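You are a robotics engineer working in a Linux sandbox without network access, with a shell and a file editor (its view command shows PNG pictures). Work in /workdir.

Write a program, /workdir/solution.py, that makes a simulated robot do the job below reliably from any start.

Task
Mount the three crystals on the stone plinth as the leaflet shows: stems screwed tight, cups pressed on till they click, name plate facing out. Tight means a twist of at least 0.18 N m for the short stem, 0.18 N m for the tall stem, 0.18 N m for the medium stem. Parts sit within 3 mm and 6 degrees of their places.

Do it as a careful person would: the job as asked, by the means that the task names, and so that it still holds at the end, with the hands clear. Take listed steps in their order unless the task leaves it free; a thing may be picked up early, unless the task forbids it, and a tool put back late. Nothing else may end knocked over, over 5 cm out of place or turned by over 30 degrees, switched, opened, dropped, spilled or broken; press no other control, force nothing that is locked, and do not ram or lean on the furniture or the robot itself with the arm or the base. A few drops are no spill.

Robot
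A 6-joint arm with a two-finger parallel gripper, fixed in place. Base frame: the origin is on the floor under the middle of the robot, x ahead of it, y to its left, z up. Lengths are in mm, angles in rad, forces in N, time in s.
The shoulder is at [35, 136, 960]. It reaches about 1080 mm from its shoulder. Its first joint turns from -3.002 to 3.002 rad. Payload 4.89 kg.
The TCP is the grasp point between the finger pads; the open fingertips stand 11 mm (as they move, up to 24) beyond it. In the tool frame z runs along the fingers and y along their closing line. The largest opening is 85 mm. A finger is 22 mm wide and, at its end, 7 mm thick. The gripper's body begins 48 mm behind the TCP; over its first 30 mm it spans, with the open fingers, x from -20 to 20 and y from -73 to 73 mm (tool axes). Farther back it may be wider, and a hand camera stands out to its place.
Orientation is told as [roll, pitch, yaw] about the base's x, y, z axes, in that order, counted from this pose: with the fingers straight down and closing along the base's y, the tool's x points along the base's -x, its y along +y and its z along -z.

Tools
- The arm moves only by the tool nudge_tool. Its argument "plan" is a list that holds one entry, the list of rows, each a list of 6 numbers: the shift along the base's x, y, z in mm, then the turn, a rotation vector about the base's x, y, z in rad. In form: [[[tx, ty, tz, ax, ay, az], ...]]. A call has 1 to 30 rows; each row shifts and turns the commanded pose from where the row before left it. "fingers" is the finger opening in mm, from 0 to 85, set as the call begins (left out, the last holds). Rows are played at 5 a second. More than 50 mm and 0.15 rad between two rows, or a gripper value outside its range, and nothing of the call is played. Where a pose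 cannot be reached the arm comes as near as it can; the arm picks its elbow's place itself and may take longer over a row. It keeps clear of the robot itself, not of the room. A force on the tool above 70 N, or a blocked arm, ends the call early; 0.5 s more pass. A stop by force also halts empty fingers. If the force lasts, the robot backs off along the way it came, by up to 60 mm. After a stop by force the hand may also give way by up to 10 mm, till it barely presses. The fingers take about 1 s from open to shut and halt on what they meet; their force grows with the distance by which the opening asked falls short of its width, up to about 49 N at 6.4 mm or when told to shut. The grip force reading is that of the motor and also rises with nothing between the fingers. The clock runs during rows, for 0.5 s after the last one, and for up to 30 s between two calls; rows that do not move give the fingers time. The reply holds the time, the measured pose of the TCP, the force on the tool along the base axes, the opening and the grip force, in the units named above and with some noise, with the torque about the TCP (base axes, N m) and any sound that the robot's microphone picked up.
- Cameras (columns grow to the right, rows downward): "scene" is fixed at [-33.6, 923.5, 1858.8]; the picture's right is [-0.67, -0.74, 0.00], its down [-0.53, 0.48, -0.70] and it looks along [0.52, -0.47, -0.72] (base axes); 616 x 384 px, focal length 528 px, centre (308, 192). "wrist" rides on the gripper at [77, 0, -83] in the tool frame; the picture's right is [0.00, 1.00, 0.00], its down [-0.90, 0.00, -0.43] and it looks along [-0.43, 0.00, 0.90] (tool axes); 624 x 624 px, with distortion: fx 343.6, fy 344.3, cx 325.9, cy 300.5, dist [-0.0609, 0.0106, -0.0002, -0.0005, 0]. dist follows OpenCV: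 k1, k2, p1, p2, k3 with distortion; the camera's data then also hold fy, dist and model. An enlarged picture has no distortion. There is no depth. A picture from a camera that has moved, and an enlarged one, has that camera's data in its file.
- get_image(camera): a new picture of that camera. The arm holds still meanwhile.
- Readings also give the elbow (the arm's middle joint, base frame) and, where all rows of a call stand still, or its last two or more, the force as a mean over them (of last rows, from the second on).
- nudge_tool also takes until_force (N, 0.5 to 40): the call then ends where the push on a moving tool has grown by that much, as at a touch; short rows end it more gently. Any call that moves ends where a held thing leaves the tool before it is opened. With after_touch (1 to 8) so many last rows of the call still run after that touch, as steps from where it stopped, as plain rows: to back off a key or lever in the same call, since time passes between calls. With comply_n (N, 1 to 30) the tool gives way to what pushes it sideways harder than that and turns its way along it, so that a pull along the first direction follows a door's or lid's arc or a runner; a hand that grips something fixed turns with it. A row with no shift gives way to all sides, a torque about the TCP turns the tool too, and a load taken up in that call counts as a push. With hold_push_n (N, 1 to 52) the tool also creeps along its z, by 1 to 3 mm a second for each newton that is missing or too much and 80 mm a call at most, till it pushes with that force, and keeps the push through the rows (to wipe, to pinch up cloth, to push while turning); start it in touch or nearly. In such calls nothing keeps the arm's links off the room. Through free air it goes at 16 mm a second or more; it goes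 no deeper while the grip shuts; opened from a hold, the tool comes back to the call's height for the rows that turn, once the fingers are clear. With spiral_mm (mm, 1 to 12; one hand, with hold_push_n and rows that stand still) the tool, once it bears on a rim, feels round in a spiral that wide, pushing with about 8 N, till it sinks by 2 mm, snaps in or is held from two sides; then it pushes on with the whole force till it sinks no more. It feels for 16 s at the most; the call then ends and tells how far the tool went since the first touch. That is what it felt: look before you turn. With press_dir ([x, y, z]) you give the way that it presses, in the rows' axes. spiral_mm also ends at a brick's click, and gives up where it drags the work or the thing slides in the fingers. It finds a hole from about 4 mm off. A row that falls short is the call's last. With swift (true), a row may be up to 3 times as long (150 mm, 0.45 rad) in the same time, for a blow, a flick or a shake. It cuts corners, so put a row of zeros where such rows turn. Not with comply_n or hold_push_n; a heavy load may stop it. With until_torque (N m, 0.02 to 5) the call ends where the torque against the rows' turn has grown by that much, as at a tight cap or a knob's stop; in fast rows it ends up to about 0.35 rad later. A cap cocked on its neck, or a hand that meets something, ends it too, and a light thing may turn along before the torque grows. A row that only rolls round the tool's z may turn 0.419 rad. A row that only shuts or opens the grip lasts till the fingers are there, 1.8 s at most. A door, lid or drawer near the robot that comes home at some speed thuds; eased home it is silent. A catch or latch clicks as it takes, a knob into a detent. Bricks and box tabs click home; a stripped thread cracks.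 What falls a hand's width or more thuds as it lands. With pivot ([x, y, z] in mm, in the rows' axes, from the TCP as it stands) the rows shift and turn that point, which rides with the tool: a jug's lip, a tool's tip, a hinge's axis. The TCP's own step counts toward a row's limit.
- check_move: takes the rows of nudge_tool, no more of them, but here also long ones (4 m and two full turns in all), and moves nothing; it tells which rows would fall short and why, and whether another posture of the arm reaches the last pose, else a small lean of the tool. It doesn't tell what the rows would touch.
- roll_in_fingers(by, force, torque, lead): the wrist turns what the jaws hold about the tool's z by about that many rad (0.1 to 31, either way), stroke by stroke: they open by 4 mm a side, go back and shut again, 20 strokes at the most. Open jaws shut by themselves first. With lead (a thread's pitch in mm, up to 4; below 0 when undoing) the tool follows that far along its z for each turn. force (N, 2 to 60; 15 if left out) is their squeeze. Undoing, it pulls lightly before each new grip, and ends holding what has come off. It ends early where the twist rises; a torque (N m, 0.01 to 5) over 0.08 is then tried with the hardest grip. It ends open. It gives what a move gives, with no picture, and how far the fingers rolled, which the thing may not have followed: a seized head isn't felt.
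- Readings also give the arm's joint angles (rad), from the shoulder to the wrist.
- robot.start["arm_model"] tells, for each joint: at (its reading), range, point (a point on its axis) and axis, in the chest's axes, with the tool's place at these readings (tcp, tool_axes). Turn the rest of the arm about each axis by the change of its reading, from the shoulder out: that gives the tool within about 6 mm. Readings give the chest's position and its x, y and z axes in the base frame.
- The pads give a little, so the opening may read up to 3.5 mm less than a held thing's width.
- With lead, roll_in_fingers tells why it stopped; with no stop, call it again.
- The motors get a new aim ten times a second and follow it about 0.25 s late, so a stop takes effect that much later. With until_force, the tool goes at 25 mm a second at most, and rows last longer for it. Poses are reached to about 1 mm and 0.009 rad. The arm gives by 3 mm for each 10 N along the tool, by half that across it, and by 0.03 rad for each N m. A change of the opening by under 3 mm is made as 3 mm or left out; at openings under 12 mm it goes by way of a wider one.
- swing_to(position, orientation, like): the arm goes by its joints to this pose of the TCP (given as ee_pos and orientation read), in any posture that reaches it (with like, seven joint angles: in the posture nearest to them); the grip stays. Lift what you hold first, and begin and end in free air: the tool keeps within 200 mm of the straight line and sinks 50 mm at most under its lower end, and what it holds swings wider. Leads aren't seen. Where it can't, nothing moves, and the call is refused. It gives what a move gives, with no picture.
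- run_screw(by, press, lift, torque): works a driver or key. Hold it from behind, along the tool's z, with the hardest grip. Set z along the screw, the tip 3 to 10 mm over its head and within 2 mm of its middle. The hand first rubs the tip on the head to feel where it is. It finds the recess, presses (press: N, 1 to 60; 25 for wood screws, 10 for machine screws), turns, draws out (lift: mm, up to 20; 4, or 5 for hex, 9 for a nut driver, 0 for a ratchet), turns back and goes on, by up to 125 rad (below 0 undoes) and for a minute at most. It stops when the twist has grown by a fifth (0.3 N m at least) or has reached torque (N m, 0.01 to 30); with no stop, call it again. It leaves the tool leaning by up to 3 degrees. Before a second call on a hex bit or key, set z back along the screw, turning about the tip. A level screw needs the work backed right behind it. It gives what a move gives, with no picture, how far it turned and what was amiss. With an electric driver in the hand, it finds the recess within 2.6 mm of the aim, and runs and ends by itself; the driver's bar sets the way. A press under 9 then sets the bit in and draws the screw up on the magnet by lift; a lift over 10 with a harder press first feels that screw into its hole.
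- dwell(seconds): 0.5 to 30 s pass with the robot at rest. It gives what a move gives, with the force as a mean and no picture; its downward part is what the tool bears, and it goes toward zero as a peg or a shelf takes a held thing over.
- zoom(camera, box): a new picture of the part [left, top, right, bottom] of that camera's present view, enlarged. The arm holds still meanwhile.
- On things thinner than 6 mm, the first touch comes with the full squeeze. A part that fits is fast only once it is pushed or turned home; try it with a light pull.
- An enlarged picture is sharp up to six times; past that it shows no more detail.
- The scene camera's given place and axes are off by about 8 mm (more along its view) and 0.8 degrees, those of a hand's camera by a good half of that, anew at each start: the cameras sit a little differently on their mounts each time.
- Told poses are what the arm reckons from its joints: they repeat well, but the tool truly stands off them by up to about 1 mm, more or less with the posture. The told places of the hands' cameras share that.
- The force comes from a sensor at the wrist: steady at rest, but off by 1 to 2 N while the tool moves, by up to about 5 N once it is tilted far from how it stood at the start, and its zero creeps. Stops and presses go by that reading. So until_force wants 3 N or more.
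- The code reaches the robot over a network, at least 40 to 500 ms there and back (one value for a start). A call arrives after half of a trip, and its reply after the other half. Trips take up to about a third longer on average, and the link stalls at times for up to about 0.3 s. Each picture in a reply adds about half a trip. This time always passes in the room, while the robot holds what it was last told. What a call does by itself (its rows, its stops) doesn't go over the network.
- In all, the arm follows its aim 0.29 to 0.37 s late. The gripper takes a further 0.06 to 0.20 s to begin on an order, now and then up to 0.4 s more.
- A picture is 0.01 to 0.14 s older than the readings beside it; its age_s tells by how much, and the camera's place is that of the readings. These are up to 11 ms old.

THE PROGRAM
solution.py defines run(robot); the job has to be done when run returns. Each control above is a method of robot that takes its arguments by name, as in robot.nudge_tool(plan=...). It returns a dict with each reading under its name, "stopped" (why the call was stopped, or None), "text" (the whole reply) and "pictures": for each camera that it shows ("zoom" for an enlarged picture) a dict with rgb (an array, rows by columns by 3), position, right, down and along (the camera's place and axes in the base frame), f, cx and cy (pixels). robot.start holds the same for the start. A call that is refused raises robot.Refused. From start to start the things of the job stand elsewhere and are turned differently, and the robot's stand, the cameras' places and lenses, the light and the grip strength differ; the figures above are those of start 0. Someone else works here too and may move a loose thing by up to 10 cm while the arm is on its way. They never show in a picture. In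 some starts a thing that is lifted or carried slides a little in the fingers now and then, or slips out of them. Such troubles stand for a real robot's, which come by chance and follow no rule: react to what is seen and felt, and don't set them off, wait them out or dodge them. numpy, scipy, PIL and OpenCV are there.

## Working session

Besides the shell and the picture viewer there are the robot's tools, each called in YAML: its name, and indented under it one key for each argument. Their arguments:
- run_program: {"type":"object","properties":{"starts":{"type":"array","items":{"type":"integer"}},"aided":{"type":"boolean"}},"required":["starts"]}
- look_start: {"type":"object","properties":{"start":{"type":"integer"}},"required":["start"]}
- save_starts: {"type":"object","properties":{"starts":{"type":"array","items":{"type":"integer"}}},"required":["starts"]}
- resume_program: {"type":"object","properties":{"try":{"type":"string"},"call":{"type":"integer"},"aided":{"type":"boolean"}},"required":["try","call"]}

Start 0 reads:
time_s: 0.0
ee_pos: [486.6, 216.1, 1035.3]
orientation: [0.0, 0.0, 0.0]
contact_force: [0.0, 0.0, 0.0]
moment: [0.0, 0.0, 0.0]
finger_gap: 85.0
finger_force: 0.2
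joint angles: [0.185, -0.042, 0.0, 1.89, 1.848, 1.571, 0.185]
elbow: [40.8, 3.9, 1385.1]
chest position: [-0.0, -0.1, 960.0]
chest axes: [[1.0, 0.0, 0.0], [0.0, 1.0, 0.0], [0.0, 0.0, 1.0]]
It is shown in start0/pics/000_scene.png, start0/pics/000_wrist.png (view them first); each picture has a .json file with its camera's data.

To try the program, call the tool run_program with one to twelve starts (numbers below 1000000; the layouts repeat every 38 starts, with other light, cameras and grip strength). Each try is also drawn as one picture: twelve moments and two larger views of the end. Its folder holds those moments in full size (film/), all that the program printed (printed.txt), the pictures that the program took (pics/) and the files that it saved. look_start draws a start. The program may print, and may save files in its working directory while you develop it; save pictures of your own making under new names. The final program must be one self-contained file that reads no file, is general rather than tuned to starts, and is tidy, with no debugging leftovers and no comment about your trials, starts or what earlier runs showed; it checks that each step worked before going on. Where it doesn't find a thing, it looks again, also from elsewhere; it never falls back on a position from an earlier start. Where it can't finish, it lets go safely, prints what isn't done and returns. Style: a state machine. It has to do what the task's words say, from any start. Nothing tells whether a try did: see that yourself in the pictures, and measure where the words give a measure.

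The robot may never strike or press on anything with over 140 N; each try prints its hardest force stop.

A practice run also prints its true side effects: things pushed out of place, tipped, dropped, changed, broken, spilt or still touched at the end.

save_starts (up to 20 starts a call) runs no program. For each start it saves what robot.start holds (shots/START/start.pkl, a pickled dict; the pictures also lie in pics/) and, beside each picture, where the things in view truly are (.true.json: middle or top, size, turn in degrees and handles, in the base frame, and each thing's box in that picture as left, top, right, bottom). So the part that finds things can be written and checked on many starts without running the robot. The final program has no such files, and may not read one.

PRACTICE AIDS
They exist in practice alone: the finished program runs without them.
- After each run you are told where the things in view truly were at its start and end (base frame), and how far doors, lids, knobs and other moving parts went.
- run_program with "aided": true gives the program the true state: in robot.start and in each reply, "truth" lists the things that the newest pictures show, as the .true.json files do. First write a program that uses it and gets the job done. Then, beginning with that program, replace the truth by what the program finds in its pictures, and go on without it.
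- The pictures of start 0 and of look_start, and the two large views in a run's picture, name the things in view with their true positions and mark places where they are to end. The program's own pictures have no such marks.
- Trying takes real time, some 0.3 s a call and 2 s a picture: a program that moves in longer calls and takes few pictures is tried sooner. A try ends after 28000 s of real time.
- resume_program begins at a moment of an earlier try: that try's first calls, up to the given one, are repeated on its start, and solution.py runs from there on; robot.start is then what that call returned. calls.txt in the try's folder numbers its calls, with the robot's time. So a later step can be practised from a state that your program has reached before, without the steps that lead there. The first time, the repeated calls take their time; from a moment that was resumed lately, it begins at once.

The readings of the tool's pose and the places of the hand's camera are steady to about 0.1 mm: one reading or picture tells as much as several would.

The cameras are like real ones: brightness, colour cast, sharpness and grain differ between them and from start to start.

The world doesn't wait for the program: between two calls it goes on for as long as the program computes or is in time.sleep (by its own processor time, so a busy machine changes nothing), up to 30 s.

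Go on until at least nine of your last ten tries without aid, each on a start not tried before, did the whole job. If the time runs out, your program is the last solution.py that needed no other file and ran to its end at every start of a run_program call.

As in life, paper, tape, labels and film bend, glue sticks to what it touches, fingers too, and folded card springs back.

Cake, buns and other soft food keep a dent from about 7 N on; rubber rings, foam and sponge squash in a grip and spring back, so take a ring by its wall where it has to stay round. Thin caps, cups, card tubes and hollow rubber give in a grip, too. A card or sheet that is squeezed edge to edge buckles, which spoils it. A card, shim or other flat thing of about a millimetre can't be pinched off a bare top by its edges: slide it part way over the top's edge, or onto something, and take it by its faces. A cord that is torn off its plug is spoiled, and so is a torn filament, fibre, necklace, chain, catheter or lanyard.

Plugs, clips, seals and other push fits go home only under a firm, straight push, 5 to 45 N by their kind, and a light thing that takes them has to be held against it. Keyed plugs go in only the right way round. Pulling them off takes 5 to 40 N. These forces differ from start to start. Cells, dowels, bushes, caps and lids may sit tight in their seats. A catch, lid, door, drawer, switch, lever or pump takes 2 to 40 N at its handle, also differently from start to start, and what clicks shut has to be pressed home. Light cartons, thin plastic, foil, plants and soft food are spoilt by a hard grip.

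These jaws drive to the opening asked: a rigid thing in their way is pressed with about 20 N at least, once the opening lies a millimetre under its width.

View /workdir/start0/pics/000_scene.png

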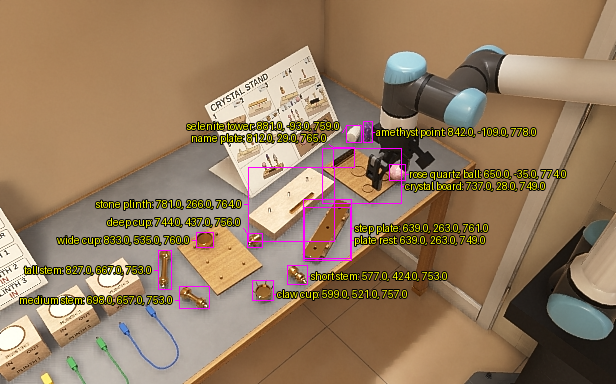

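View /workdir/start0/pics/000_wrist.png

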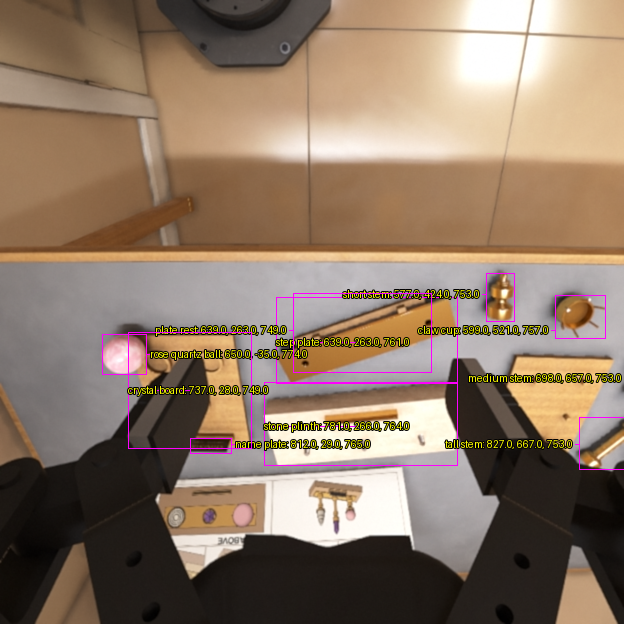

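```bash
cd /workdir; ls -laR . | head -50; cat start0/pics/*.json; nproc; free -g; python3 -c "import cv2, scipy, numpy; print(cv2.__version__, scipy.__version__, numpy.__version__)"; pip list 2>/dev/null
```

```text
.:
total 16
drwxr-xr-x  4 agent agent 4096 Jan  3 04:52 .
drwxr-xr-x 22 root  root  4096 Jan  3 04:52 ..
drwxr-xr-x  2 agent agent 4096 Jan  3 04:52 pics
drwxr-xr-x  3 agent agent 4096 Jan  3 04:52 start0

./pics:
total 8
drwxr-xr-x 2 agent agent 4096 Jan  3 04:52 .
drwxr-xr-x 4 agent agent 4096 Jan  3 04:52 ..

./start0:
total 12
drwxr-xr-x 3 agent agent 4096 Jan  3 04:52 .
drwxr-xr-x 4 agent agent 4096 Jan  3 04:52 ..
drwxr-xr-x 2 agent agent 4096 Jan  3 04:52 pics

./start0/pics:
total 752
drwxr-xr-x 2 agent agent   4096 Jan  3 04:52 .
drwxr-xr-x 3 agent agent   4096 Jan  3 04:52 ..
-rw-r--r-- 1 agent agent    196 Jan  1  1970 000_scene.json
-rw-r--r-- 1 agent agent 342304 Jan  1  1970 000_scene.png
-rw-r--r-- 1 agent agent    267 Jan  1  1970 000_wrist.json
-rw-r--r-- 1 agent agent 407376 Jan  1  1970 000_wrist.png
{"position": [-33.6, 923.5, 1858.8], "right": [-0.6719, -0.7406, 0.0], "down": [-0.532, 0.4827, -0.6957], "along": [0.5153, -0.4675, -0.7183], "f": 527.5, "cx": 308.0, "cy": 192.0, "age_s": 0.073}{"position": [409.6, 216.0, 1117.5], "right": [-0.0, 1.0, 0.0009], "down": [0.9028, -0.0003, 0.43], "along": [0.43, 0.0008, -0.9028], "f": 343.6, "cx": 325.9, "cy": 300.5, "fy": 344.3, "dist": [-0.0609, 0.0106, -0.0002, -0.0005, 0], "model": "radial", "age_s": 0.035}2
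               total        used        free      shared  buff/cache   available
Mem:               3           0           3           0           0           3
Swap:              0           0           0
4.12.0 1.16.1 2.3.5
```

save_starts:
  starts: [0,1,2,3,4,5,6,7,8,9,10,11,12,13,14,15,16,17,18,19]

```text
shots/0: start.pkl, pics/000_scene.true.json, pics/000_wrist.true.json
shots/1: start.pkl, pics/000_scene.true.json, pics/000_wrist.true.json
shots/2: start.pkl, pics/000_scene.true.json, pics/000_wrist.true.json
shots/3: start.pkl, pics/000_scene.true.json, pics/000_wrist.true.json
shots/4: start.pkl, pics/000_scene.true.json, pics/000_wrist.true.json
shots/5: start.pkl, pics/000_scene.true.json, pics/000_wrist.true.json
shots/6: start.pkl, pics/000_scene.true.json, pics/000_wrist.true.json
shots/7: start.pkl, pics/000_scene.true.json, pics/000_wrist.true.json
shots/8: start.pkl, pics/000_scene.true.json, pics/000_wrist.true.json
shots/9: start.pkl, pics/000_scene.true.json, pics/000_wrist.true.json
shots/10: start.pkl, pics/000_scene.true.json, pics/000_wrist.true.json
shots/11: start.pkl, pics/000_scene.true.json, pics/000_wrist.true.json
shots/12: start.pkl, pics/000_scene.true.json, pics/000_wrist.true.json
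shots/13: start.pkl, pics/000_scene.true.json, pics/000_wrist.true.json
shots/14: start.pkl, pics/000_scene.true.json, pics/000_wrist.true.json
shots/15: start.pkl, pics/000_scene.true.json, pics/000_wrist.true.json
shots/16: start.pkl, pics/000_scene.true.json, pics/000_wrist.true.json
shots/17: start.pkl, pics/000_scene.true.json, pics/000_wrist.true.json
shots/18: start.pkl, pics/000_scene.true.json, pics/000_wrist.true.json
shots/19: start.pkl, pics/000_scene.true.json, pics/000_wrist.true.json
```

```bash
cd /workdir; ls -R shots | head -30; cat shots/0/pics/*.true.json; python3 -c "
import pickle
d=pickle.load(open('shots/0/start.pkl','rb'))
for k,v in d.items():
    if k!='pictures': print(k, v)
for k,v in d['pictures'].items(): print(k, {a:(b if a!='rgb' else b.shape) for a,b in v.items()})
"
```

```text
shots:
0
1
10
11
12
13
14
15
16
17
18
19
2
3
4
5
6
7
8
9

shots/0:
pics
start.pkl

shots/0/pics:
000_scene.json
000_scene.png
000_scene.true.json
{"time_s": 0.0, "things": [{"name": "stone plinth", "centre": [781.0, 266.0, 764.0], "size": [260.0, 100.0, 49.0], "yaw": -83.0, "tilt": 0, "foot_top_z": [740.0, 789.0], "box": [248, 167, 334, 241]}, {"name": "step plate", "centre": [639.0, 263.0, 761.0], "size": [220.0, 44.0, 5.0], "yaw": -68.0, "tilt": 0, "foot_top_z": [759.0, 764.0], "box": [303, 199, 351, 260]}, {"name": "name plate", "centre": [812.0, 29.0, 765.0], "size": [90.0, 3.0, 30.0], "yaw": -89.0, "tilt": 0, "foot_top_z": [750.0, 780.0], "box": [333, 147, 354, 167]}, {"name": "rose quartz ball", "centre": [650.0, -35.0, 774.0], "size": [48.0, 48.0, 48.0], "yaw": 91.0, "tilt": 0, "foot_top_z": [750.0, 798.0], "box": [389, 164, 405, 180]}, {"name": "amethyst point", "centre": [842.0, -109.0, 778.0], "size": [23.0, 26.0, 76.0], "yaw": 43.0, "tilt": 0, "foot_top_z":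 [740.0, 816.0], "box": [363, 121, 372, 142]}, {"name": "selenite tower", "centre": [881.0, -93.0, 759.0], "size": [38.0, 38.0, 68.0], "yaw": 24.0, "tilt": 91, "foot_top_z": [733.0, 784.0], "box": [346, 125, 361, 142]}, {"name": "short stem", "centre": [577.0, 424.0, 753.0], "size": [29.0, 29.0, 54.0], "yaw": -108.0, "tilt": 95, "foot_top_z": [734.0, 772.0], "box": [287, 265, 307, 284]}, {"name": "claw cup", "centre": [599.0, 521.0, 757.0], "size": [55.0, 49.0, 34.0], "yaw": 3.0, "tilt": 0, "foot_top_z": [740.0, 774.0], "box": [252, 280, 273, 300]}, {"name": "tall stem", "centre": [827.0, 667.0, 753.0], "size": [29.0, 29.0, 109.0], "yaw": 146.0, "tilt": 91, "foot_top_z": [738.0, 769.0], "box": [158, 250, 171, 289]}, {"name": "deep cup", "centre": [744.0, 437.0, 756.0], "size": [32.0, 32.0, 32.0], "yaw": 179.0, "tilt": 90, "foot_top_z": [739.0, 773.0], "box": [247, 233, 262, 247]}, {"name": "medium stem", "centre": [698.0, 657.0, 753.0], "size": [29.0, 29.0, 79.0], "yaw": -166.0, "tilt": 92, "foot_top_z": [737.0, 770.0], "box": [179, 286, 209, 308]}, {"name": "wide cup", "centre": [833.0, 535.0, 760.0], "size": [44.0, 44.0, 21.0], "yaw": -66.0, "tilt": 0, "foot_top_z": [750.0, 771.0], "box": [196, 232, 213, 247]}, {"name": "plate rest", "centre": [639.0, 263.0, 749.0], "size": [170.0, 60.0, 19.0], "yaw": -68.0, "tilt": 0, "foot_top_z": [740.0, 759.0], "box": [304, 207, 350, 258]}, {"name": "crystal board", "centre": [737.0, 28.0, 749.0], "size": [140.0, 200.0, 18.0], "yaw": -89.0, "tilt": 0, "foot_top_z": [740.0, 758.0], "box": [322, 148, 401, 203]}]}{"time_s": 0.0, "things": [{"name": "stone plinth", "centre": [781.0, 266.0, 764.0], "size": [260.0, 100.0, 49.0], "yaw": -83.0, "tilt": 0, "foot_top_z": [740.0, 789.0], "box": [264, 382, 457, 465]}, {"name": "step plate", "centre":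 [639.0, 263.0, 761.0], "size": [220.0, 44.0, 5.0], "yaw": -68.0, "tilt": 0, "foot_top_z": [759.0, 764.0], "box": [276, 297, 457, 383]}, {"name": "name plate", "centre": [812.0, 29.0, 765.0], "size": [90.0, 3.0, 30.0], "yaw": -89.0, "tilt": 0, "foot_top_z": [750.0, 780.0], "box": [190, 438, 231, 453]}, {"name": "rose quartz ball", "centre": [650.0, -35.0, 774.0], "size": [48.0, 48.0, 48.0], "yaw": 91.0, "tilt": 0, "foot_top_z": [750.0, 798.0], "box": [102, 334, 146, 374]}, {"name": "amethyst point", "centre": [842.0, -109.0, 778.0], "size": [23.0, 26.0, 76.0], "yaw": 43.0, "tilt": 0, "foot_top_z": [740.0, 816.0]}, {"name": "selenite tower", "centre": [881.0, -93.0, 759.0], "size": [38.0, 38.0, 68.0], "yaw": 24.0, "tilt": 91, "foot_top_z": [733.0, 784.0]}, {"name": "short stem", "centre": [577.0, 424.0, 753.0], "size": [29.0, 29.0, 54.0], "yaw": -108.0, "tilt": 95, "foot_top_z": [734.0, 772.0], "box": [486, 273, 514, 321]}, {"name": "claw cup", "centre": [599.0, 521.0, 757.0], "size": [55.0, 49.0, 34.0], "yaw": 3.0, "tilt": 0, "foot_top_z": [740.0, 774.0], "box": [555, 295, 605, 338]}, {"name": "tall stem", "centre": [827.0, 667.0, 753.0], "size": [29.0, 29.0, 109.0], "yaw": 146.0, "tilt": 91, "foot_top_z": [738.0, 769.0], "box": [579, 417, 646, 469]}, {"name": "deep cup", "centre": [744.0, 437.0, 756.0], "size": [32.0, 32.0, 32.0], "yaw": 179.0, "tilt": 90, "foot_top_z": [739.0, 773.0]}, {"name": "medium stem", "centre": [698.0, 657.0, 753.0], "size": [29.0, 29.0, 79.0], "yaw": -166.0, "tilt": 92, "foot_top_z": [737.0, 770.0], "box": [626, 349, 656, 404]}, {"name": "wide cup", "centre": [833.0, 535.0, 760.0], "size": [44.0, 44.0, 21.0], "yaw": -66.0, "tilt": 0, "foot_top_z": [750.0, 771.0]}, {"name": "plate rest", "centre": [639.0, 263.0, 749.0], "size": [170.0, 60.0, 19.0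], "yaw": -68.0, "tilt": 0, "foot_top_z": [740.0, 759.0], "box": [293, 293, 431, 372]}, {"name": "crystal board", "centre": [737.0, 28.0, 749.0], "size": [140.0, 200.0, 18.0], "yaw": -89.0, "tilt": 0, "foot_top_z": [740.0, 758.0], "box": [128, 332, 251, 448]}]}stopped None
text time_s: 0.0
ee_pos: [486.6, 216.1, 1035.3]
orientation: [0.0, 0.0, 0.0]
contact_force: [0.0, 0.0, 0.0]
moment: [0.0, 0.0, 0.0]
finger_gap: 85.0
finger_force: 0.2
joint angles: [0.185, -0.042, 0.0, 1.89, 1.848, 1.571, 0.185]
elbow: [40.8, 3.9, 1385.1]
chest position: [-0.0, -0.1, 960.0]
chest axes: [[1.0, 0.0, 0.0], [0.0, 1.0, 0.0], [0.0, 0.0, 1.0]]
time_s 0.0
ee_pos [486.6, 216.1, 1035.3]
orientation [0.0, 0.0, 0.0]
contact_force [0.0, 0.0, 0.0]
moment [0.0, 0.0, 0.0]
finger_gap 85.0
finger_force 0.2
joint angles [0.185, -0.042, 0.0, 1.89, 1.848, 1.571, 0.185]
elbow [40.8, 3.9, 1385.1]
chest position [-0.0, -0.1, 960.0]
chest axes [[1.0, 0.0, 0.0], [0.0, 1.0, 0.0], [0.0, 0.0, 1.0]]
arm_model {'at': [0.18483, -0.04259, 0.0, 1.89037, 1.84795, 1.56992, 0.18518], 'range': [[-2.96706, 2.96706], [-1.65806, 1.95477], [0.0, 0.0], [0.03491, 2.86234], [-1.15192, 4.76475], [-2.96706, 2.96706], [-3.05433, 3.05433]], 'point': [[60.0, 0.0, 0.0], [34.6, 135.6, 0.0], [34.6, 135.6, 0.0], [40.9, 3.6, 424.6], [411.6, 72.9, 317.4], [388.2, 197.7, 317.4], [486.5, 216.2, 217.4]], 'axis': [[0.0, 0.0, 1.0], [-0.1838, 0.983, 0.0], [0.0, 0.0, 0.0], [-0.1838, 0.983, 0.0], [0.1838, -0.983, 0.0], [-0.983, -0.1838, -0.0001], [-0.0001, 0.0009, -1.0]], 'slides': [False, False, False, False, False, False, False], 'tcp': [486.5, 216.3, 75.4], 'tool_axes': [[-1.0, 0.0003, 0.0001], [0.0003, 1.0, 0.0009], [-0.0001, 0.0009, -1.0]]}
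scene {'position': array([ -33.6,  923.5, 1858.8]), 'right': array([-0.6719, -0.7406,  0.    ]), 'down': array([-0.532 ,  0.4827, -0.6957]), 'along': array([ 0.5153, -0.4675, -0.7183]), 'f': 527.5, 'cx': 308.0, 'cy': 192.0, 'age_s': 0.073, 'rgb': (384, 616, 3)}
wrist {'position': array([ 409.6,  216. , 1117.5]), 'right': array([-0.e+00,  1.e+00,  9.e-04]), 'down': array([ 9.028e-01, -3.000e-04,  4.300e-01]), 'along': array([ 4.300e-01,  8.000e-04, -9.028e-01]), 'f': 343.6, 'cx': 325.9, 'cy': 300.5, 'fy': 344.3, 'dist': array([-0.0609,  0.0106, -0.0002, -0.0005,  0.    ]), 'model': 'radial', 'age_s': 0.035, 'rgb': (624, 624, 3)}
```

save_starts:
  starts: [20,21,22,23,24,25,26,27,28,29,30,31,32,33,34,35,36,37,38,39]

```text
shots/20: start.pkl, pics/000_scene.true.json, pics/000_wrist.true.json
shots/21: start.pkl, pics/000_scene.true.json, pics/000_wrist.true.json
shots/22: start.pkl, pics/000_scene.true.json, pics/000_wrist.true.json
shots/23: start.pkl, pics/000_scene.true.json, pics/000_wrist.true.json
shots/24: start.pkl, pics/000_scene.true.json, pics/000_wrist.true.json
shots/25: start.pkl, pics/000_scene.true.json, pics/000_wrist.true.json
shots/26: start.pkl, pics/000_scene.true.json, pics/000_wrist.true.json
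shots/27: start.pkl, pics/000_scene.true.json, pics/000_wrist.true.json
shots/28: start.pkl, pics/000_scene.true.json, pics/000_wrist.true.json
shots/29: start.pkl, pics/000_scene.true.json, pics/000_wrist.true.json
shots/30: start.pkl, pics/000_scene.true.json, pics/000_wrist.true.json
shots/31: start.pkl, pics/000_scene.true.json, pics/000_wrist.true.json
shots/32: start.pkl, pics/000_scene.true.json, pics/000_wrist.true.json
shots/33: start.pkl, pics/000_scene.true.json, pics/000_wrist.true.json
shots/34: start.pkl, pics/000_scene.true.json, pics/000_wrist.true.json
shots/35: start.pkl, pics/000_scene.true.json, pics/000_wrist.true.json
shots/36: start.pkl, pics/000_scene.true.json, pics/000_wrist.true.json
shots/37: start.pkl, pics/000_scene.true.json, pics/000_wrist.true.json
shots/38: start.pkl, pics/000_scene.true.json, pics/000_wrist.true.json
shots/39: start.pkl, pics/000_scene.true.json, pics/000_wrist.true.json
```

```bash
cd /workdir; cat > solution.py <<'EOF'
import numpy as np, pickle
from PIL import Image
def run(robot):
    print(robot.start.get('truth'))
    print([a for a in dir(robot) if not a.startswith('_')])
    for i,b in enumerate([[195,40,345,195],[200,60,290,130],[260,40,340,120],[210,110,300,195],[260,90,345,170],[240,160,350,265],[310,110,410,210],[150,220,320,315]]):
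        r=robot.zoom(camera='scene',box=b)
        p=r['pictures']['zoom']
        print({k:(v if k!='rgb' else v.shape) for k,v in p.items()})
    for b in [[260,280,470,470],[470,260,620,350],[100,320,260,470],[160,460,420,560]]:
        r=robot.zoom(camera='wrist',box=b)
        p=r['pictures']['zoom']
        print({k:(v if k!='rgb' else v.shape) for k,v in p.items()})
    print(r['text'])
    print(r.keys())
EOF
```

```text
(no output)
```

run_program:
  starts: [0]
  aided: true

```text
start 0: the program ran to its end; ended at 2 s after 12 calls; force stops 0; side effects: none; picture: runs/003_start0/film.png
truly, at the start (base frame, mm): stone plinth middle [781.0, 266.0, 764.0], turned -83.0 degrees; step plate middle [639.0, 263.0, 761.0], turned -68.0 degrees; name plate middle [812.0, 29.0, 765.0], turned -89.0 degrees; rose quartz ball middle [650.0, -35.0, 774.0], turned 91.0 degrees; amethyst point middle [842.0, -109.0, 778.0], turned 43.0 degrees; selenite tower middle [881.0, -93.0, 759.0], turned 24.0 degrees; short stem middle [577.0, 424.0, 753.0], turned -108.0 degrees; claw cup middle [599.0, 521.0, 757.0], turned 3.0 degrees; tall stem middle [827.0, 667.0, 753.0], turned 146.0 degrees; deep cup middle [744.0, 437.0, 756.0], turned 179.0 degrees; medium stem middle [698.0, 657.0, 753.0], turned -166.0 degrees; wide cup middle [833.0, 535.0, 760.0], turned -66.0 degrees; plate rest middle [639.0, 263.0, 749.0], turned -68.0 degrees; crystal board middle [737.0, 28.0, 749.0], turned -89.0 degrees
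truly, at the end (base frame, mm): stone plinth middle [781.0, 266.0, 764.0], turned -83.0 degrees; step plate middle [639.0, 263.0, 761.0], turned -68.0 degrees; name plate middle [812.0, 29.0, 765.0], turned -89.0 degrees; rose quartz ball middle [650.0, -35.0, 774.0], turned 91.0 degrees; amethyst point middle [842.0, -109.0, 778.0], turned 43.0 degrees; selenite tower middle [881.0, -93.0, 759.0], turned 24.0 degrees; short stem middle [577.0, 424.0, 753.0], turned -108.0 degrees; claw cup middle [599.0, 521.0, 757.0], turned 3.0 degrees; tall stem middle [827.0, 667.0, 753.0], turned 146.0 degrees; deep cup middle [744.0, 437.0, 756.0], turned 179.0 degrees; medium stem middle [698.0, 657.0, 753.0], turned -166.0 degrees; wide cup middle [833.0, 535.0, 760.0], turned -66.0 degrees; plate rest middle [639.0, 263.0, 749.0], turned -68.0 degrees; crystal board middle [737.0, 28.0, 749.0], turned -89.0 degrees
923.5, 1858.8]), 'right': array([-0.6719, -0.7406,  0.    ]), 'down': array([-0.532 ,  0.4827, -0.6957]), 'along': array([ 0.5153, -0.4675, -0.7183]), 'f': 2383.1, 'cx': 547.4, 'cy': 370.4, 'age_s': 0.075, 'rgb': (384, 616, 3)}
{'position': array([ -33.6,  923.5, 1858.8]), 'right': array([-0.6719, -0.7406,  0.    ]), 'down': array([-0.532 ,  0.4827, -0.6957]), 'along': array([ 0.5153, -0.4675, -0.7183]), 'f': 2532.1, 'cx': 334.4, 'cy': 489.6, 'age_s': 0.071, 'rgb': (384, 616, 3)}
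{'position': array([ -33.6,  923.5, 1858.8]), 'right': array([-0.6719, -0.7406,  0.    ]), 'down': array([-0.532 ,  0.4827, -0.6957]), 'along': array([ 0.5153, -0.4675, -0.7183]), 'f': 1929.2, 'cx': 355.5, 'cy': 117.0, 'age_s': 0.067, 'rgb': (384, 616, 3)}
{'position': array([ -33.6,  923.5, 1858.8]), 'right': array([-0.6719, -0.7406,  0.    ]), 'down': array([-0.532 ,  0.4827, -0.6957]), 'along': array([ 0.5153, -0.4675, -0.7183]), 'f': 2025.7, 'cx': 108.3, 'cy': 314.9, 'age_s': 0.064, 'rgb': (384, 616, 3)}
{'position': array([ -33.6,  923.5, 1858.8]), 'right': array([-0.6719, -0.7406,  0.    ]), 'down': array([-0.532 ,  0.4827, -0.6957]), 'along': array([ 0.5153, -0.4675, -0.7183]), 'f': 1911.5, 'cx': 572.5, 'cy': -81.6, 'age_s': 0.06, 'rgb': (384, 616, 3)}
{'position': array([ 409.6,  216. , 1117.5]), 'right': array([-0.e+00,  1.e+00,  9.e-04]), 'down': array([ 9.028e-01, -3.000e-04,  4.300e-01]), 'along': array([ 4.300e-01,  8.000e-04, -9.028e-01]), 'f': 997.8, 'cx': 194.3, 'cy': 89.9, 'age_s': 0.018, 'rgb': (624, 624, 3)}
{'position': array([ 409.6,  216. , 1117.5]), 'right': array([-0.e+00,  1.e+00,  9.e-04]), 'down': array([ 9.028e-01, -3.000e-04,  4.300e-01]), 'along': array([ 4.300e-01,  8.000e-04, -9.028e-01]), 'f': 1323.0, 'cx': -561.2, 'cy': 293.6, 'age_s': 0.034, 'rgb': (624, 624, 3)}
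{'position': array([ 409.7,  216. , 1117.5]), 'right': array([-1.e-04,  1.e+00,  9.e-04]), 'down': array([ 9.028e-01, -3.000e-04,  4.300e-01]), 'along': array([ 4.300e-01,  8.000e-04, -9.028e-01]), 'f': 1271.0, 'cx': 868.2, 'cy': -49.6, 'age_s': 0.03, 'rgb': (624, 624, 3)}
{'position': array([ 409.6,  216. , 1117.5]), 'right': array([-0.e+00,  1.e+00,  9.e-04]), 'down': array([ 9.028e-01, -3.000e-04,  4.300e-01]), 'along': array([ 4.300e-01,  8.000e-04, -9.028e-01]), 'f': 789.7, 'cx': 398.9, 'cy': -185.4, 'age_s': 0.036, 'rgb': (624, 624, 3)}
2.30 times; it has an f, cx and cy of its own
dict_keys(['stopped', 'text', '2.30 times; it has an f, cx and cy of its own', 'truth', 'pictures'])
```

```bash
cd /workdir; ls -R runs/003_start0; head -c 5000 runs/003_start0/printed.txt; cat runs/003_start0/calls.txt
cat > mont.py <<'EOF'
import sys
from PIL import Image, ImageDraw
def mont(files,out,cols=2,scale=1.0,label=True):
    ims=[Image.open(f).convert('RGB') if isinstance(f,str) else Image.fromarray(f) for f in files]
    ims=[i.resize((int(i.width*scale),int(i.height*scale)),Image.LANCZOS) for i in ims]
    w=max(i.width for i in ims);h=max(i.height for i in ims)
    rows=(len(ims)+cols-1)//cols
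    M=Image.new('RGB',(w*cols,h*rows))
    for k,i in enumerate(ims):
        if label: ImageDraw.Draw(i).text((3,3),files[k][-32:] if isinstance(files[k],str) else str(k),fill=(255,255,0))
        M.paste(i,((k%cols)*w,(k//cols)*h))
    M.save(out)
if __name__=='__main__':
    mont(sys.argv[4:],sys.argv[1],int(sys.argv[2]),float(sys.argv[3]))
EOF
python3 mont.py /tmp/m.png 2 1.3 $(ls runs/003_start0/pics/*zoom*.png | head -6)
```

```text
runs/003_start0:
calls.txt
film
film.png
pics
printed.txt
solution.py

runs/003_start0/film:
00_0s.png
01_0s.png
02_0s.png
03_0s.png
04_0s.png
05_0s.png
06_2s.png
07_2s.png
08_2s.png
09_2s.png
10_2s.png
11_2s.png

runs/003_start0/pics:
000_scene.json
000_scene.png
000_wrist.json
000_wrist.png
001_zoom.json
001_zoom.png
002_zoom.json
002_zoom.png
003_zoom.json
003_zoom.png
004_zoom.json
004_zoom.png
005_zoom.json
005_zoom.png
006_zoom.json
006_zoom.png
007_zoom.json
007_zoom.png
008_zoom.json
008_zoom.png
009_zoom.json
009_zoom.png
010_zoom.json
010_zoom.png
011_zoom.json
011_zoom.png
012_zoom.json
012_zoom.png
[{'name': 'stone plinth', 'centre': [781.0, 266.0, 764.0], 'size': [260.0, 100.0, 49.0], 'yaw': -83.0, 'tilt': 0, 'foot_top_z': [740.0, 789.0]}, {'name': 'step plate', 'centre': [639.0, 263.0, 761.0], 'size': [220.0, 44.0, 5.0], 'yaw': -68.0, 'tilt': 0, 'foot_top_z': [759.0, 764.0]}, {'name': 'name plate', 'centre': [812.0, 29.0, 765.0], 'size': [90.0, 3.0, 30.0], 'yaw': -89.0, 'tilt': 0, 'foot_top_z': [750.0, 780.0]}, {'name': 'rose quartz ball', 'centre': [650.0, -35.0, 774.0], 'size': [48.0, 48.0, 48.0], 'yaw': 91.0, 'tilt': 0, 'foot_top_z': [750.0, 798.0]}, {'name': 'amethyst point', 'centre': [842.0, -109.0, 778.0], 'size': [23.0, 26.0, 76.0], 'yaw': 43.0, 'tilt': 0, 'foot_top_z': [740.0, 816.0]}, {'name': 'selenite tower',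 'centre': [881.0, -93.0, 759.0], 'size': [38.0, 38.0, 68.0], 'yaw': 24.0, 'tilt': 91, 'foot_top_z': [733.0, 784.0]}, {'name': 'short stem', 'centre': [577.0, 424.0, 753.0], 'size': [29.0, 29.0, 54.0], 'yaw': -108.0, 'tilt': 95, 'foot_top_z': [734.0, 772.0]}, {'name': 'claw cup', 'centre': [599.0, 521.0, 757.0], 'size': [55.0, 49.0, 34.0], 'yaw': 3.0, 'tilt': 0, 'foot_top_z': [740.0, 774.0]}, {'name': 'tall stem', 'centre': [827.0, 667.0, 753.0], 'size': [29.0, 29.0, 109.0], 'yaw': 146.0, 'tilt': 91, 'foot_top_z': [738.0, 769.0]}, {'name': 'deep cup', 'centre': [744.0, 437.0, 756.0], 'size': [32.0, 32.0, 32.0], 'yaw': 179.0, 'tilt': 90, 'foot_top_z': [739.0, 773.0]}, {'name': 'medium stem', 'centre': [698.0, 657.0, 753.0], 'size': [29.0, 29.0, 79.0], 'yaw': -166.0, 'tilt': 92, 'foot_top_z': [737.0, 770.0]}, {'name': 'wide cup', 'centre': [833.0, 535.0, 760.0], 'size': [44.0, 44.0, 21.0], 'yaw': -66.0, 'tilt': 0, 'foot_top_z': [750.0, 771.0]}, {'name': 'plate rest', 'centre': [639.0, 263.0, 749.0], 'size': [170.0, 60.0, 19.0], 'yaw': -68.0, 'tilt': 0, 'foot_top_z': [740.0, 759.0]}, {'name': 'crystal board', 'centre': [737.0, 28.0, 749.0], 'size': [140.0, 200.0, 18.0], 'yaw': -89.0, 'tilt': 0, 'foot_top_z': [740.0, 758.0]}]
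['Refused', 'start']
{'position': array([ -33.6,  923.5, 1858.8]), 'right': array([-0.6719, -0.7406,  0.    ]), 'down': array([-0.532 ,  0.4827, -0.6957]), 'along': array([ 0.5153, -0.4675, -0.7183]), 'f': 1306.9, 'cx': 402.1, 'cy': 376.6, 'age_s': 0.066, 'rgb': (384, 616, 3)}
{'position': array([ -33.6,  923.5, 1858.8]), 'right': array([-0.6719, -0.7406,  0.    ]), 'down': array([-0.532 ,  0.4827, -0.6957]), 'along': array([ 0.5153, -0.4675, -0.7183]), 'f': 2893.8, 'cx': 653.6, 'cy': 724.1, 'age_s': 0.073, 'rgb': (384, 616, 3)}
{'position': array([ -33.6,  923.5, 1858.8]), 'right': array([-0.6719, -0.7406,  0.    ]), 'down': array([-0.532 ,  0.4827, -0.6957]), 'along': array([ 0.5153, -0.4675, -0.7183]), 'f': 2532.1, 'cx': 346.4, 'cy': 729.6, 'age_s': 0.079, 'rgb': (384, 616, 3)}
{'position': array([ -33.6,  923.5, 1858.8]), 'right': array([-0.6719, -0.7406,  0.    ]), 'down': array([-0.532 ,  0.4827, -0.6957]), 'along': array([ 0.5153, -0.4675, -0.7183]), 'f': 2383.1, 'cx': 547.4, 'cy': 370.4, 'age_s': 0.075, 'rgb': (384, 616, 3)}
{'position': array([ -33.6,  923.5, 1858.8]), 'right': array([-0.6719, -0.7406,  0.    ]), 'down': array([-0.532 ,  0.4827, -0.6957]), 'along': array([ 0.5153, -0.4675, -0.7183]), 'f': 2532.1, 'cx': 334.4, 'cy': 489.6, 'age_s': 0.071, 'rgb': (384, 616, 3)}
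{'position': array([ -33.6,  923.5, 1858.8]), 'right': array([-0.6719, -0.7406,  0.    ]), 'down': array([-0.532 ,  0.4827, -0.6957]), 'along': array([ 0.5153, -0.4675, -0.7183]), 'f': 1929.2, 'cx': 355.5, 'cy': 117.0, 'age_s': 0.067, 'rgb': (384, 616, 3)}
{'position': array([ -33.6,  923.5, 1858.8]), 'right': array([-0.6719, -0.7406,  0.    ]), 'down': array([-0.532 ,  0.4827, -0.6957]), 'along': array([ 0.5153, -0.4675, -0.7183]), 'f': 2025.7, 'cx': 108.3, 'cy': 314.9, 'age_s': 0.064, 'rgb': (384, 616, 3)}
{'position': array([ -33.6,  923.5, 1858.8]), 'right': array([-0.6719, -0.7406,  0.    ]), 'down': array([-0.532 ,  0.4827, -0.6957]), 'along': array([ 0.5153, -0.4675, -0.7183]), 'f': 1911.5, 'cx': 572.5, 'cy': -81.6, 'age_s': 0.06, 'rgb': (384, 616, 3)}
{'position': array([ 409.6,  216. , 1117.5]), 'right': array([-0.e+00,  1.e+00,  9.e-04]), 'down': array([ 9.028e-01, -3.000e-04,  4.300e-01]), 'along': array([ 4.300e-01,  8.000e-04, -9.028e-01]), 'f': 997.8, 'cx': 194.3, 'cy': 89.9, 'age_s': 0.018, 'rgb': (624, 624, 3)}
{'position': array([ 409.6,  216. , 1117.5]), 'right': array([-0.e+00,  1.e+00,  9.e-04]), 'down': array([ 9.028e-01, -3.000e-04,  4.300e-01]), 'along': array([ 4.300e-01,  8.000e-04, -9.028e-01]), 'f': 1323.0, 'cx': -561.2, 'cy': 293.6, 'age_s': 0.034, 'rgb': (624, 624, 3)}
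{'position': array([ 409.7,  216. , 1117.5]), 'right': array([-1.e-04,  1.e+00,  9.e-04]), 'down': array([ 9.028e-01, -3.000e-04,  4.300e-01]), 'along': array([ 4.300e-01,  8.000e-04, -9.028e-01]), 'f': 1271.0, 'cx': 868.2, 'cy': -49.6, 'age_s': 0.03, 'rgb': (624, 624, 3)}
{'position': array([ 409.6,  216. , 1117.5]), 'right': array([-0.e+00,  1.e+00,  9.e-04]), 'down': array([ 9.028e-01, -3.1 0.1 s zoom
2 0.2 s zoom
3 0.3 s zoom
4 0.5 s zoom
5 0.6 s zoom
6 0.7 s zoom
7 0.9 s zoom
8 1.0 s zoom
9 1.1 s zoom
10 1.3 s zoom
11 1.4 s zoom
12 1.5 s zoom
```

View /tmp/m.png

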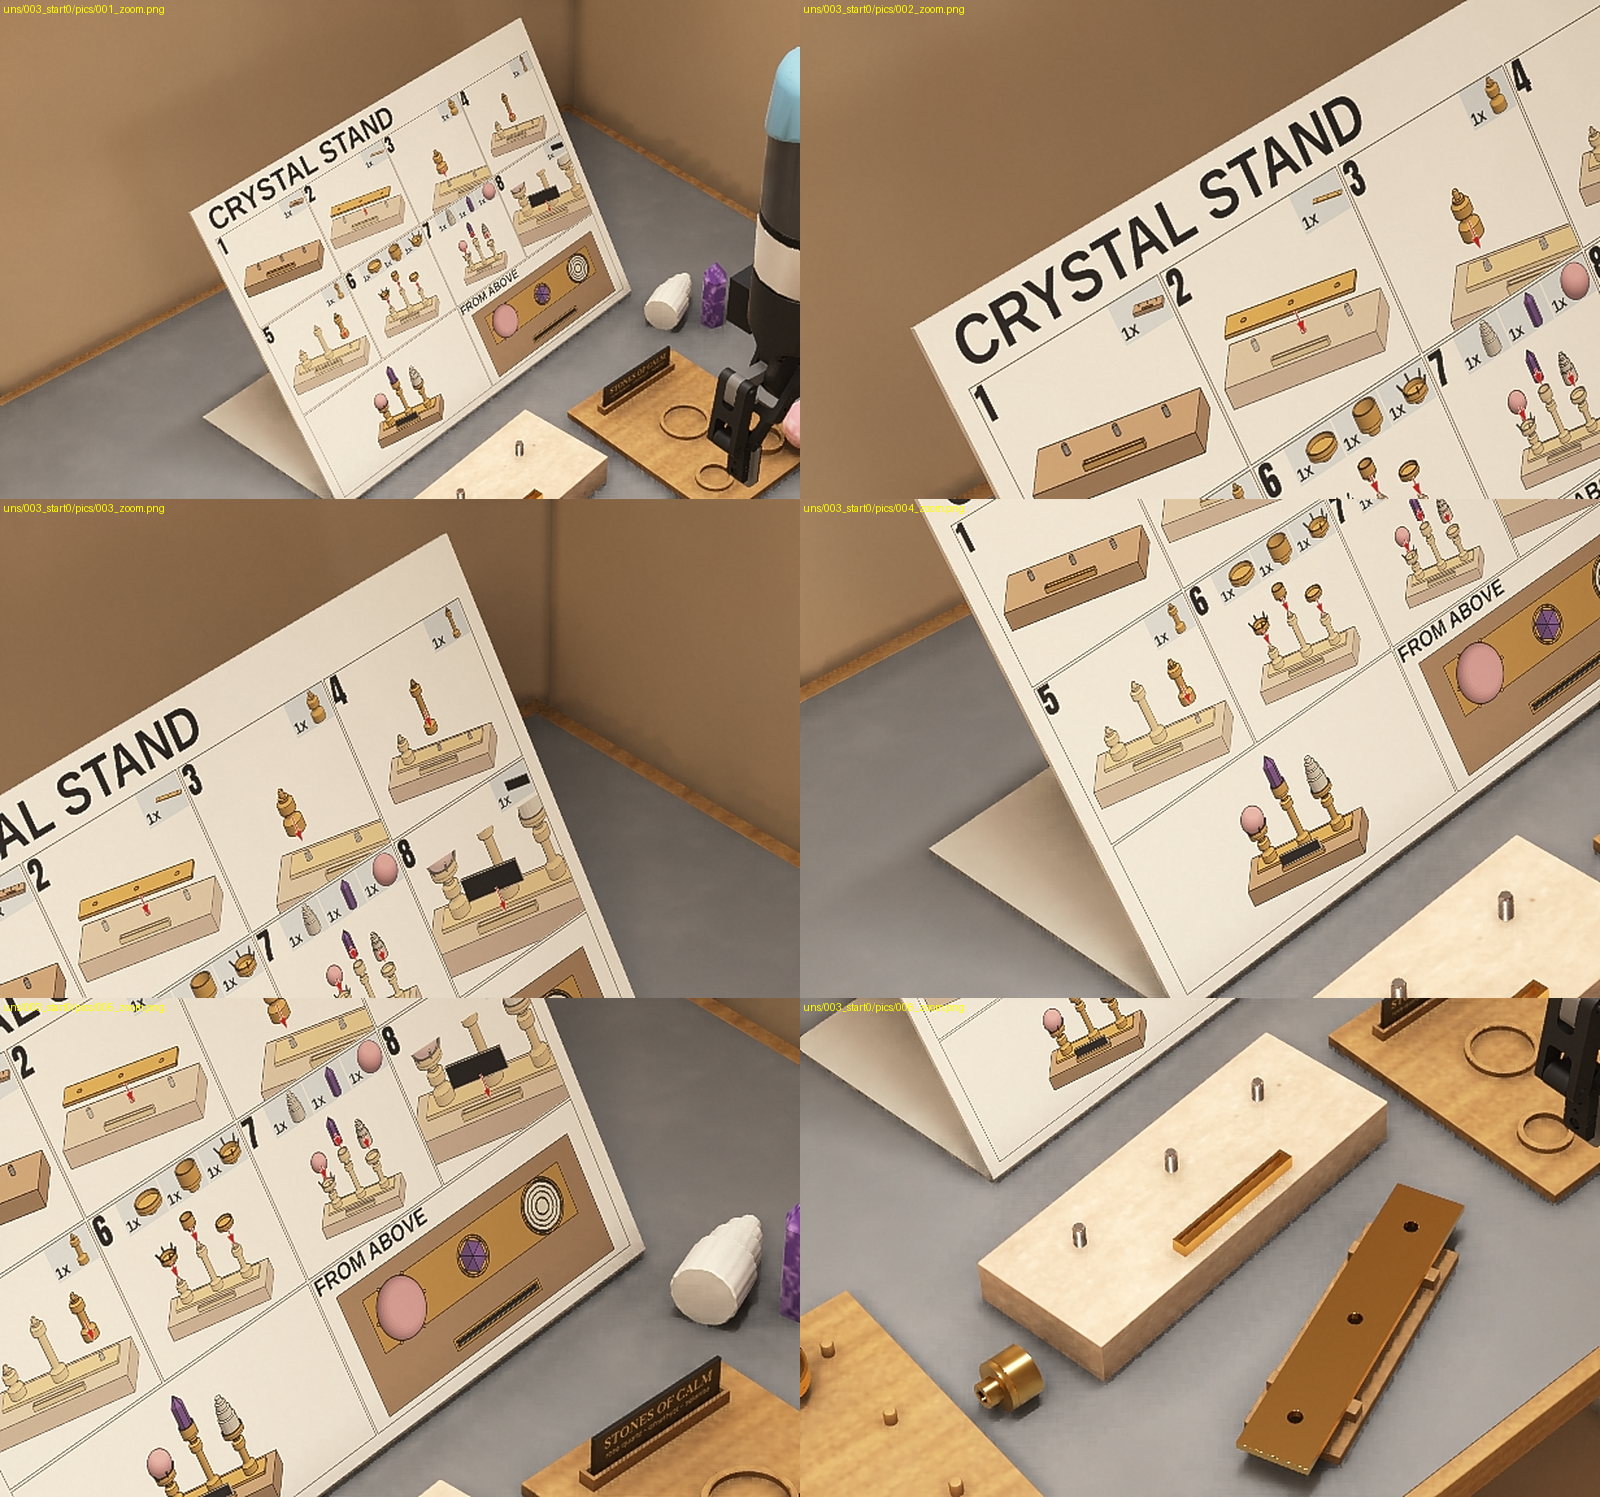

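```bash
cd /workdir; python3 mont.py /tmp/m.png 2 1.2 $(ls runs/003_start0/pics/*zoom*.png | tail -6); python3 mont.py /tmp/m2.png 3 1 $(for i in 1 2 3 4 5 6 7 8 9 10 11 12; do echo shots/$i/pics/000_scene.png; done)
python3 - <<'EOF'
import json,pickle
import collections
T=collections.defaultdict(list)
for s in range(40):
    d={}
    for c in ('scene','wrist'):
        for t in json.load(open(f'shots/{s}/pics/000_{c}.true.json'))['things']: d[t['name']]=t
    for n,t in d.items(): T[n].append((s,t))
    st=pickle.load(open(f'shots/{s}/start.pkl','rb'))
    print(s,st['ee_pos'],st['orientation'],st['chest position'],st['pictures']['scene']['position'],st['pictures']['scene']['f'],st['pictures']['wrist']['f'],len(d))
for n in T:
    print(n,len(T[n]),set(tuple(t['size']) for s,t in T[n]))
EOF
```

```text
0 [486.6, 216.1, 1035.3] [0.0, 0.0, 0.0] [-0.0, -0.1, 960.0] [ -33.6  923.5 1858.8] 527.5 343.6 14
1 [403.0, -406.4, 1040.9] [0.0, 0.0, 0.001] [0.1, -0.2, 960.1] [ 623.9   17.5 1793.9] 330.0 343.6 14
2 [357.1, -268.4, 1003.0] [0.0, 0.0, 0.0] [0.1, -0.1, 960.2] [ 420.7  193.7 1802.6] 323.0 343.6 13
3 [594.3, 9.2, 1060.2] [0.0, 0.0, 0.0] [0.1, 0.1, 959.9] [ 408.2  248.8 1849.3] 332.0 343.6 14
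4 [328.0, -469.4, 1078.5] [0.0, 0.0, 0.0] [0.1, 0.1, 960.0] [ 498.7 -206.  1850.7] 398.8 343.6 12
5 [628.8, -91.6, 1072.2] [0.0, 0.0, 0.0] [0.1, 0.1, 960.2] [ 440.8  170.3 1810.8] 527.5 343.6 14
6 [556.1, 103.4, 1009.0] [-0.002, 0.0, -0.002] [-0.0, -0.0, 960.0] [ 349.4  348.8 1850.2] 415.2 343.6 14
7 [560.4, -13.7, 1072.3] [-0.002, 0.002, 0.0] [-0.2, -0.1, 960.1] [ 425.8  373.  1824.2] 394.0 343.6 13
8 [560.0, 20.4, 1011.4] [0.0, 0.0, 0.0] [0.0, 0.2, 960.1] [ 444.9  179.  1813.5] 363.6 343.6 15
9 [538.1, 78.4, 1085.0] [0.0, 0.0, 0.002] [0.0, 0.1, 960.0] [ 304.6  -49.3 2126.3] 527.5 343.6 14
10 [535.1, -165.0, 1030.9] [0.0, 0.002, -0.002] [-0.0, 0.0, 960.2] [ 530.4  157.4 1798.7] 527.5 343.6 13
11 [645.5, 34.1, 1002.7] [0.0, 0.0, 0.0] [-0.2, -0.1, 960.1] [ 489.1  306.5 1811.9] 333.3 343.6 15
12 [257.8, 399.0, 1051.8] [0.002, -0.002, 0.002] [0.0, -0.1, 959.9] [ 257.5  257.  1841. ] 398.2 343.6 12
13 [312.0, -305.7, 991.1] [0.0, 0.002, 0.0] [-0.3, 0.2, 960.1] [ 280.1 -348.6 1865.4] 391.2 343.6 15
14 [357.0, 367.2, 1004.7] [-0.002, 0.002, 0.0] [-0.1, 0.0, 959.9] [ 474.   110.7 1786.9] 507.1 343.6 13
15 [356.0, 405.8, 996.3] [-0.002, 0.004, 0.0] [-0.0, -0.0, 960.0] [ 417.1  262.  1798.6] 527.5 343.6 14
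16 [440.2, 270.9, 1096.1] [0.0, -0.002, 0.0] [-0.0, 0.1, 960.2] [ 296.7  912.3 1443.4] 450.9 343.6 13
17 [528.9, -203.2, 1078.8] [0.0, 0.0, 0.0] [0.1, -0.1, 960.0] [ 484.2   17.3 1840.8] 399.2 343.6 14
18 [560.4, 132.3, 1028.5] [0.0, 0.0, 0.0] [0.1, 0.1, 960.0] [ 432.6  505.7 2119.6] 484.8 343.6 13
19 [553.6, 84.8, 1097.4] [0.0, 0.0, 0.0] [0.1, 0.0, 960.0] [ 391.3  208.7 1847.4] 414.3 343.6 14
20 [550.4, 221.7, 1020.9] [0.0, 0.0, 0.0] [0.1, 0.0, 960.0] [ 451.3  190.5 1896.2] 415.2 343.6 15
21 [459.9, -158.5, 1045.4] [-0.002, 0.0, 0.003] [0.0, -0.3, 960.1] [ 375.6 -123.3 2206.4] 527.5 343.6 13
22 [406.2, 253.9, 995.7] [0.0, 0.0, 0.0] [0.0, -0.1, 960.0] [ 401.7  147.2 1792.6] 460.9 343.6 13
23 [368.5, 258.3, 1091.7] [0.001, 0.0, -0.002] [-0.1, -0.2, 959.9] [ 311.5 -132.6 1811.9] 422.0 343.6 12
24 [556.8, -4.2, 1071.9] [-0.002, 0.002, 0.0] [-0.1, -0.1, 960.1] [ 355.1  404.2 1807.9] 438.8 343.6 14
25 [378.7, -314.2, 1051.4] [0.0, 0.0, 0.0] [0.1, 0.1, 959.9] [ 398.1 -463.3 1842.3] 353.4 343.6 13
26 [513.2, 359.0, 1060.1] [0.0, 0.002, 0.0] [-0.1, 0.0, 959.7] [ 503.2  468.8 1808.6] 378.6 343.6 14
27 [441.3, -268.9, 1079.0] [-0.002, -0.002, -0.002] [-0.0, -0.0, 960.0] [ 113.5 -548.9 1795.6] 347.3 343.6 14
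28 [560.6, 1.4, 1089.7] [0.0, 0.0, 0.0] [0.1, -0.1, 960.1] [ 479.5  -66.1 1866.1] 405.0 343.6 14
29 [293.2, 503.1, 1081.0] [0.0, 0.0, 0.0] [-0.1, 0.1, 959.9] [ 396.2  285.3 1767.5] 511.5 343.6 12
30 [510.9, -381.7, 992.1] [0.0, 0.002, 0.0] [-0.1, 0.1, 960.0] [ 601.4  -88.6 1857.2] 499.3 343.6 12
31 [553.9, -86.6, 1087.9] [0.0, 0.0, 0.0] [0.1, 0.0, 959.9] [ 544.6  197.3 1849.4] 375.9 343.6 13
32 [527.6, 188.5, 1079.7] [0.0, 0.0, 0.0] [0.0, 0.0, 960.0] [ 394.1  396.2 1763.8] 368.9 343.6 14
33 [375.1, -415.9, 1080.2] [0.0, 0.0, 0.0] [-0.0, -0.0, 960.0] [ 264.5 -441.5 1863.9] 325.2 343.6 14
34 [575.7, -210.7, 1058.8] [0.0, 0.0, 0.002] [0.1, 0.0, 960.0] [ -67.6 -497.8 2117.5] 527.5 343.6 15
35 [483.3, -94.1, 1035.6] [0.002, 0.002, 0.0] [0.0, -0.0, 959.9] [ 455.4  311.6 1780.8] 359.0 343.6 14
36 [471.7, 305.8, 1060.0] [0.0, 0.002, 0.0] [-0.1, 0.0, 960.1] [ 452.4  312.6 1790.6] 412.2 343.6 13
37 [522.2, 204.7, 1063.8] [-0.002, 0.0, 0.002] [-0.1, 0.0, 960.1] [ 558.2   -6.2 1769.7] 458.2 343.6 14
38 [482.8, -154.4, 1027.2] [0.0, 0.0, 0.0] [0.0, 0.1, 960.0] [ 412.1  -37.4 1816.1] 527.5 343.6 13
39 [557.0, 63.9, 990.9] [0.0, 0.0, 0.0] [-0.1, 0.1, 960.0] [ 725.6   74.2 1768.4] 331.2 343.6 13
stone plinth 40 {(260.0, 100.0, 49.0)}
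step plate 40 {(220.0, 44.0, 5.0)}
name plate 40 {(90.0, 3.0, 30.0)}
rose quartz ball 40 {(48.0, 48.0, 48.0)}
amethyst point 40 {(23.0, 26.0, 76.0)}
selenite tower 40 {(38.0, 38.0, 68.0)}
short stem 40 {(29.0, 29.0, 54.0)}
claw cup 40 {(55.0, 49.0, 34.0)}
tall stem 40 {(29.0, 29.0, 109.0)}
deep cup 40 {(32.0, 32.0, 32.0)}
medium stem 40 {(29.0, 29.0, 79.0)}
wide cup 40 {(44.0, 44.0, 21.0)}
plate rest 30 {(170.0, 60.0, 19.0)}
crystal board 19 {(140.0, 200.0, 18.0)}
crystal stand leaflet 2 {(420.0, 193.0, 265.0)}
peg board 8 {(140.0, 200.0, 19.0)}Traceback (most recent call last):
  File "<stdin>", line 12, in <module>
  File "<stdin>", line 12, in <genexpr>
KeyError: 'size'
```

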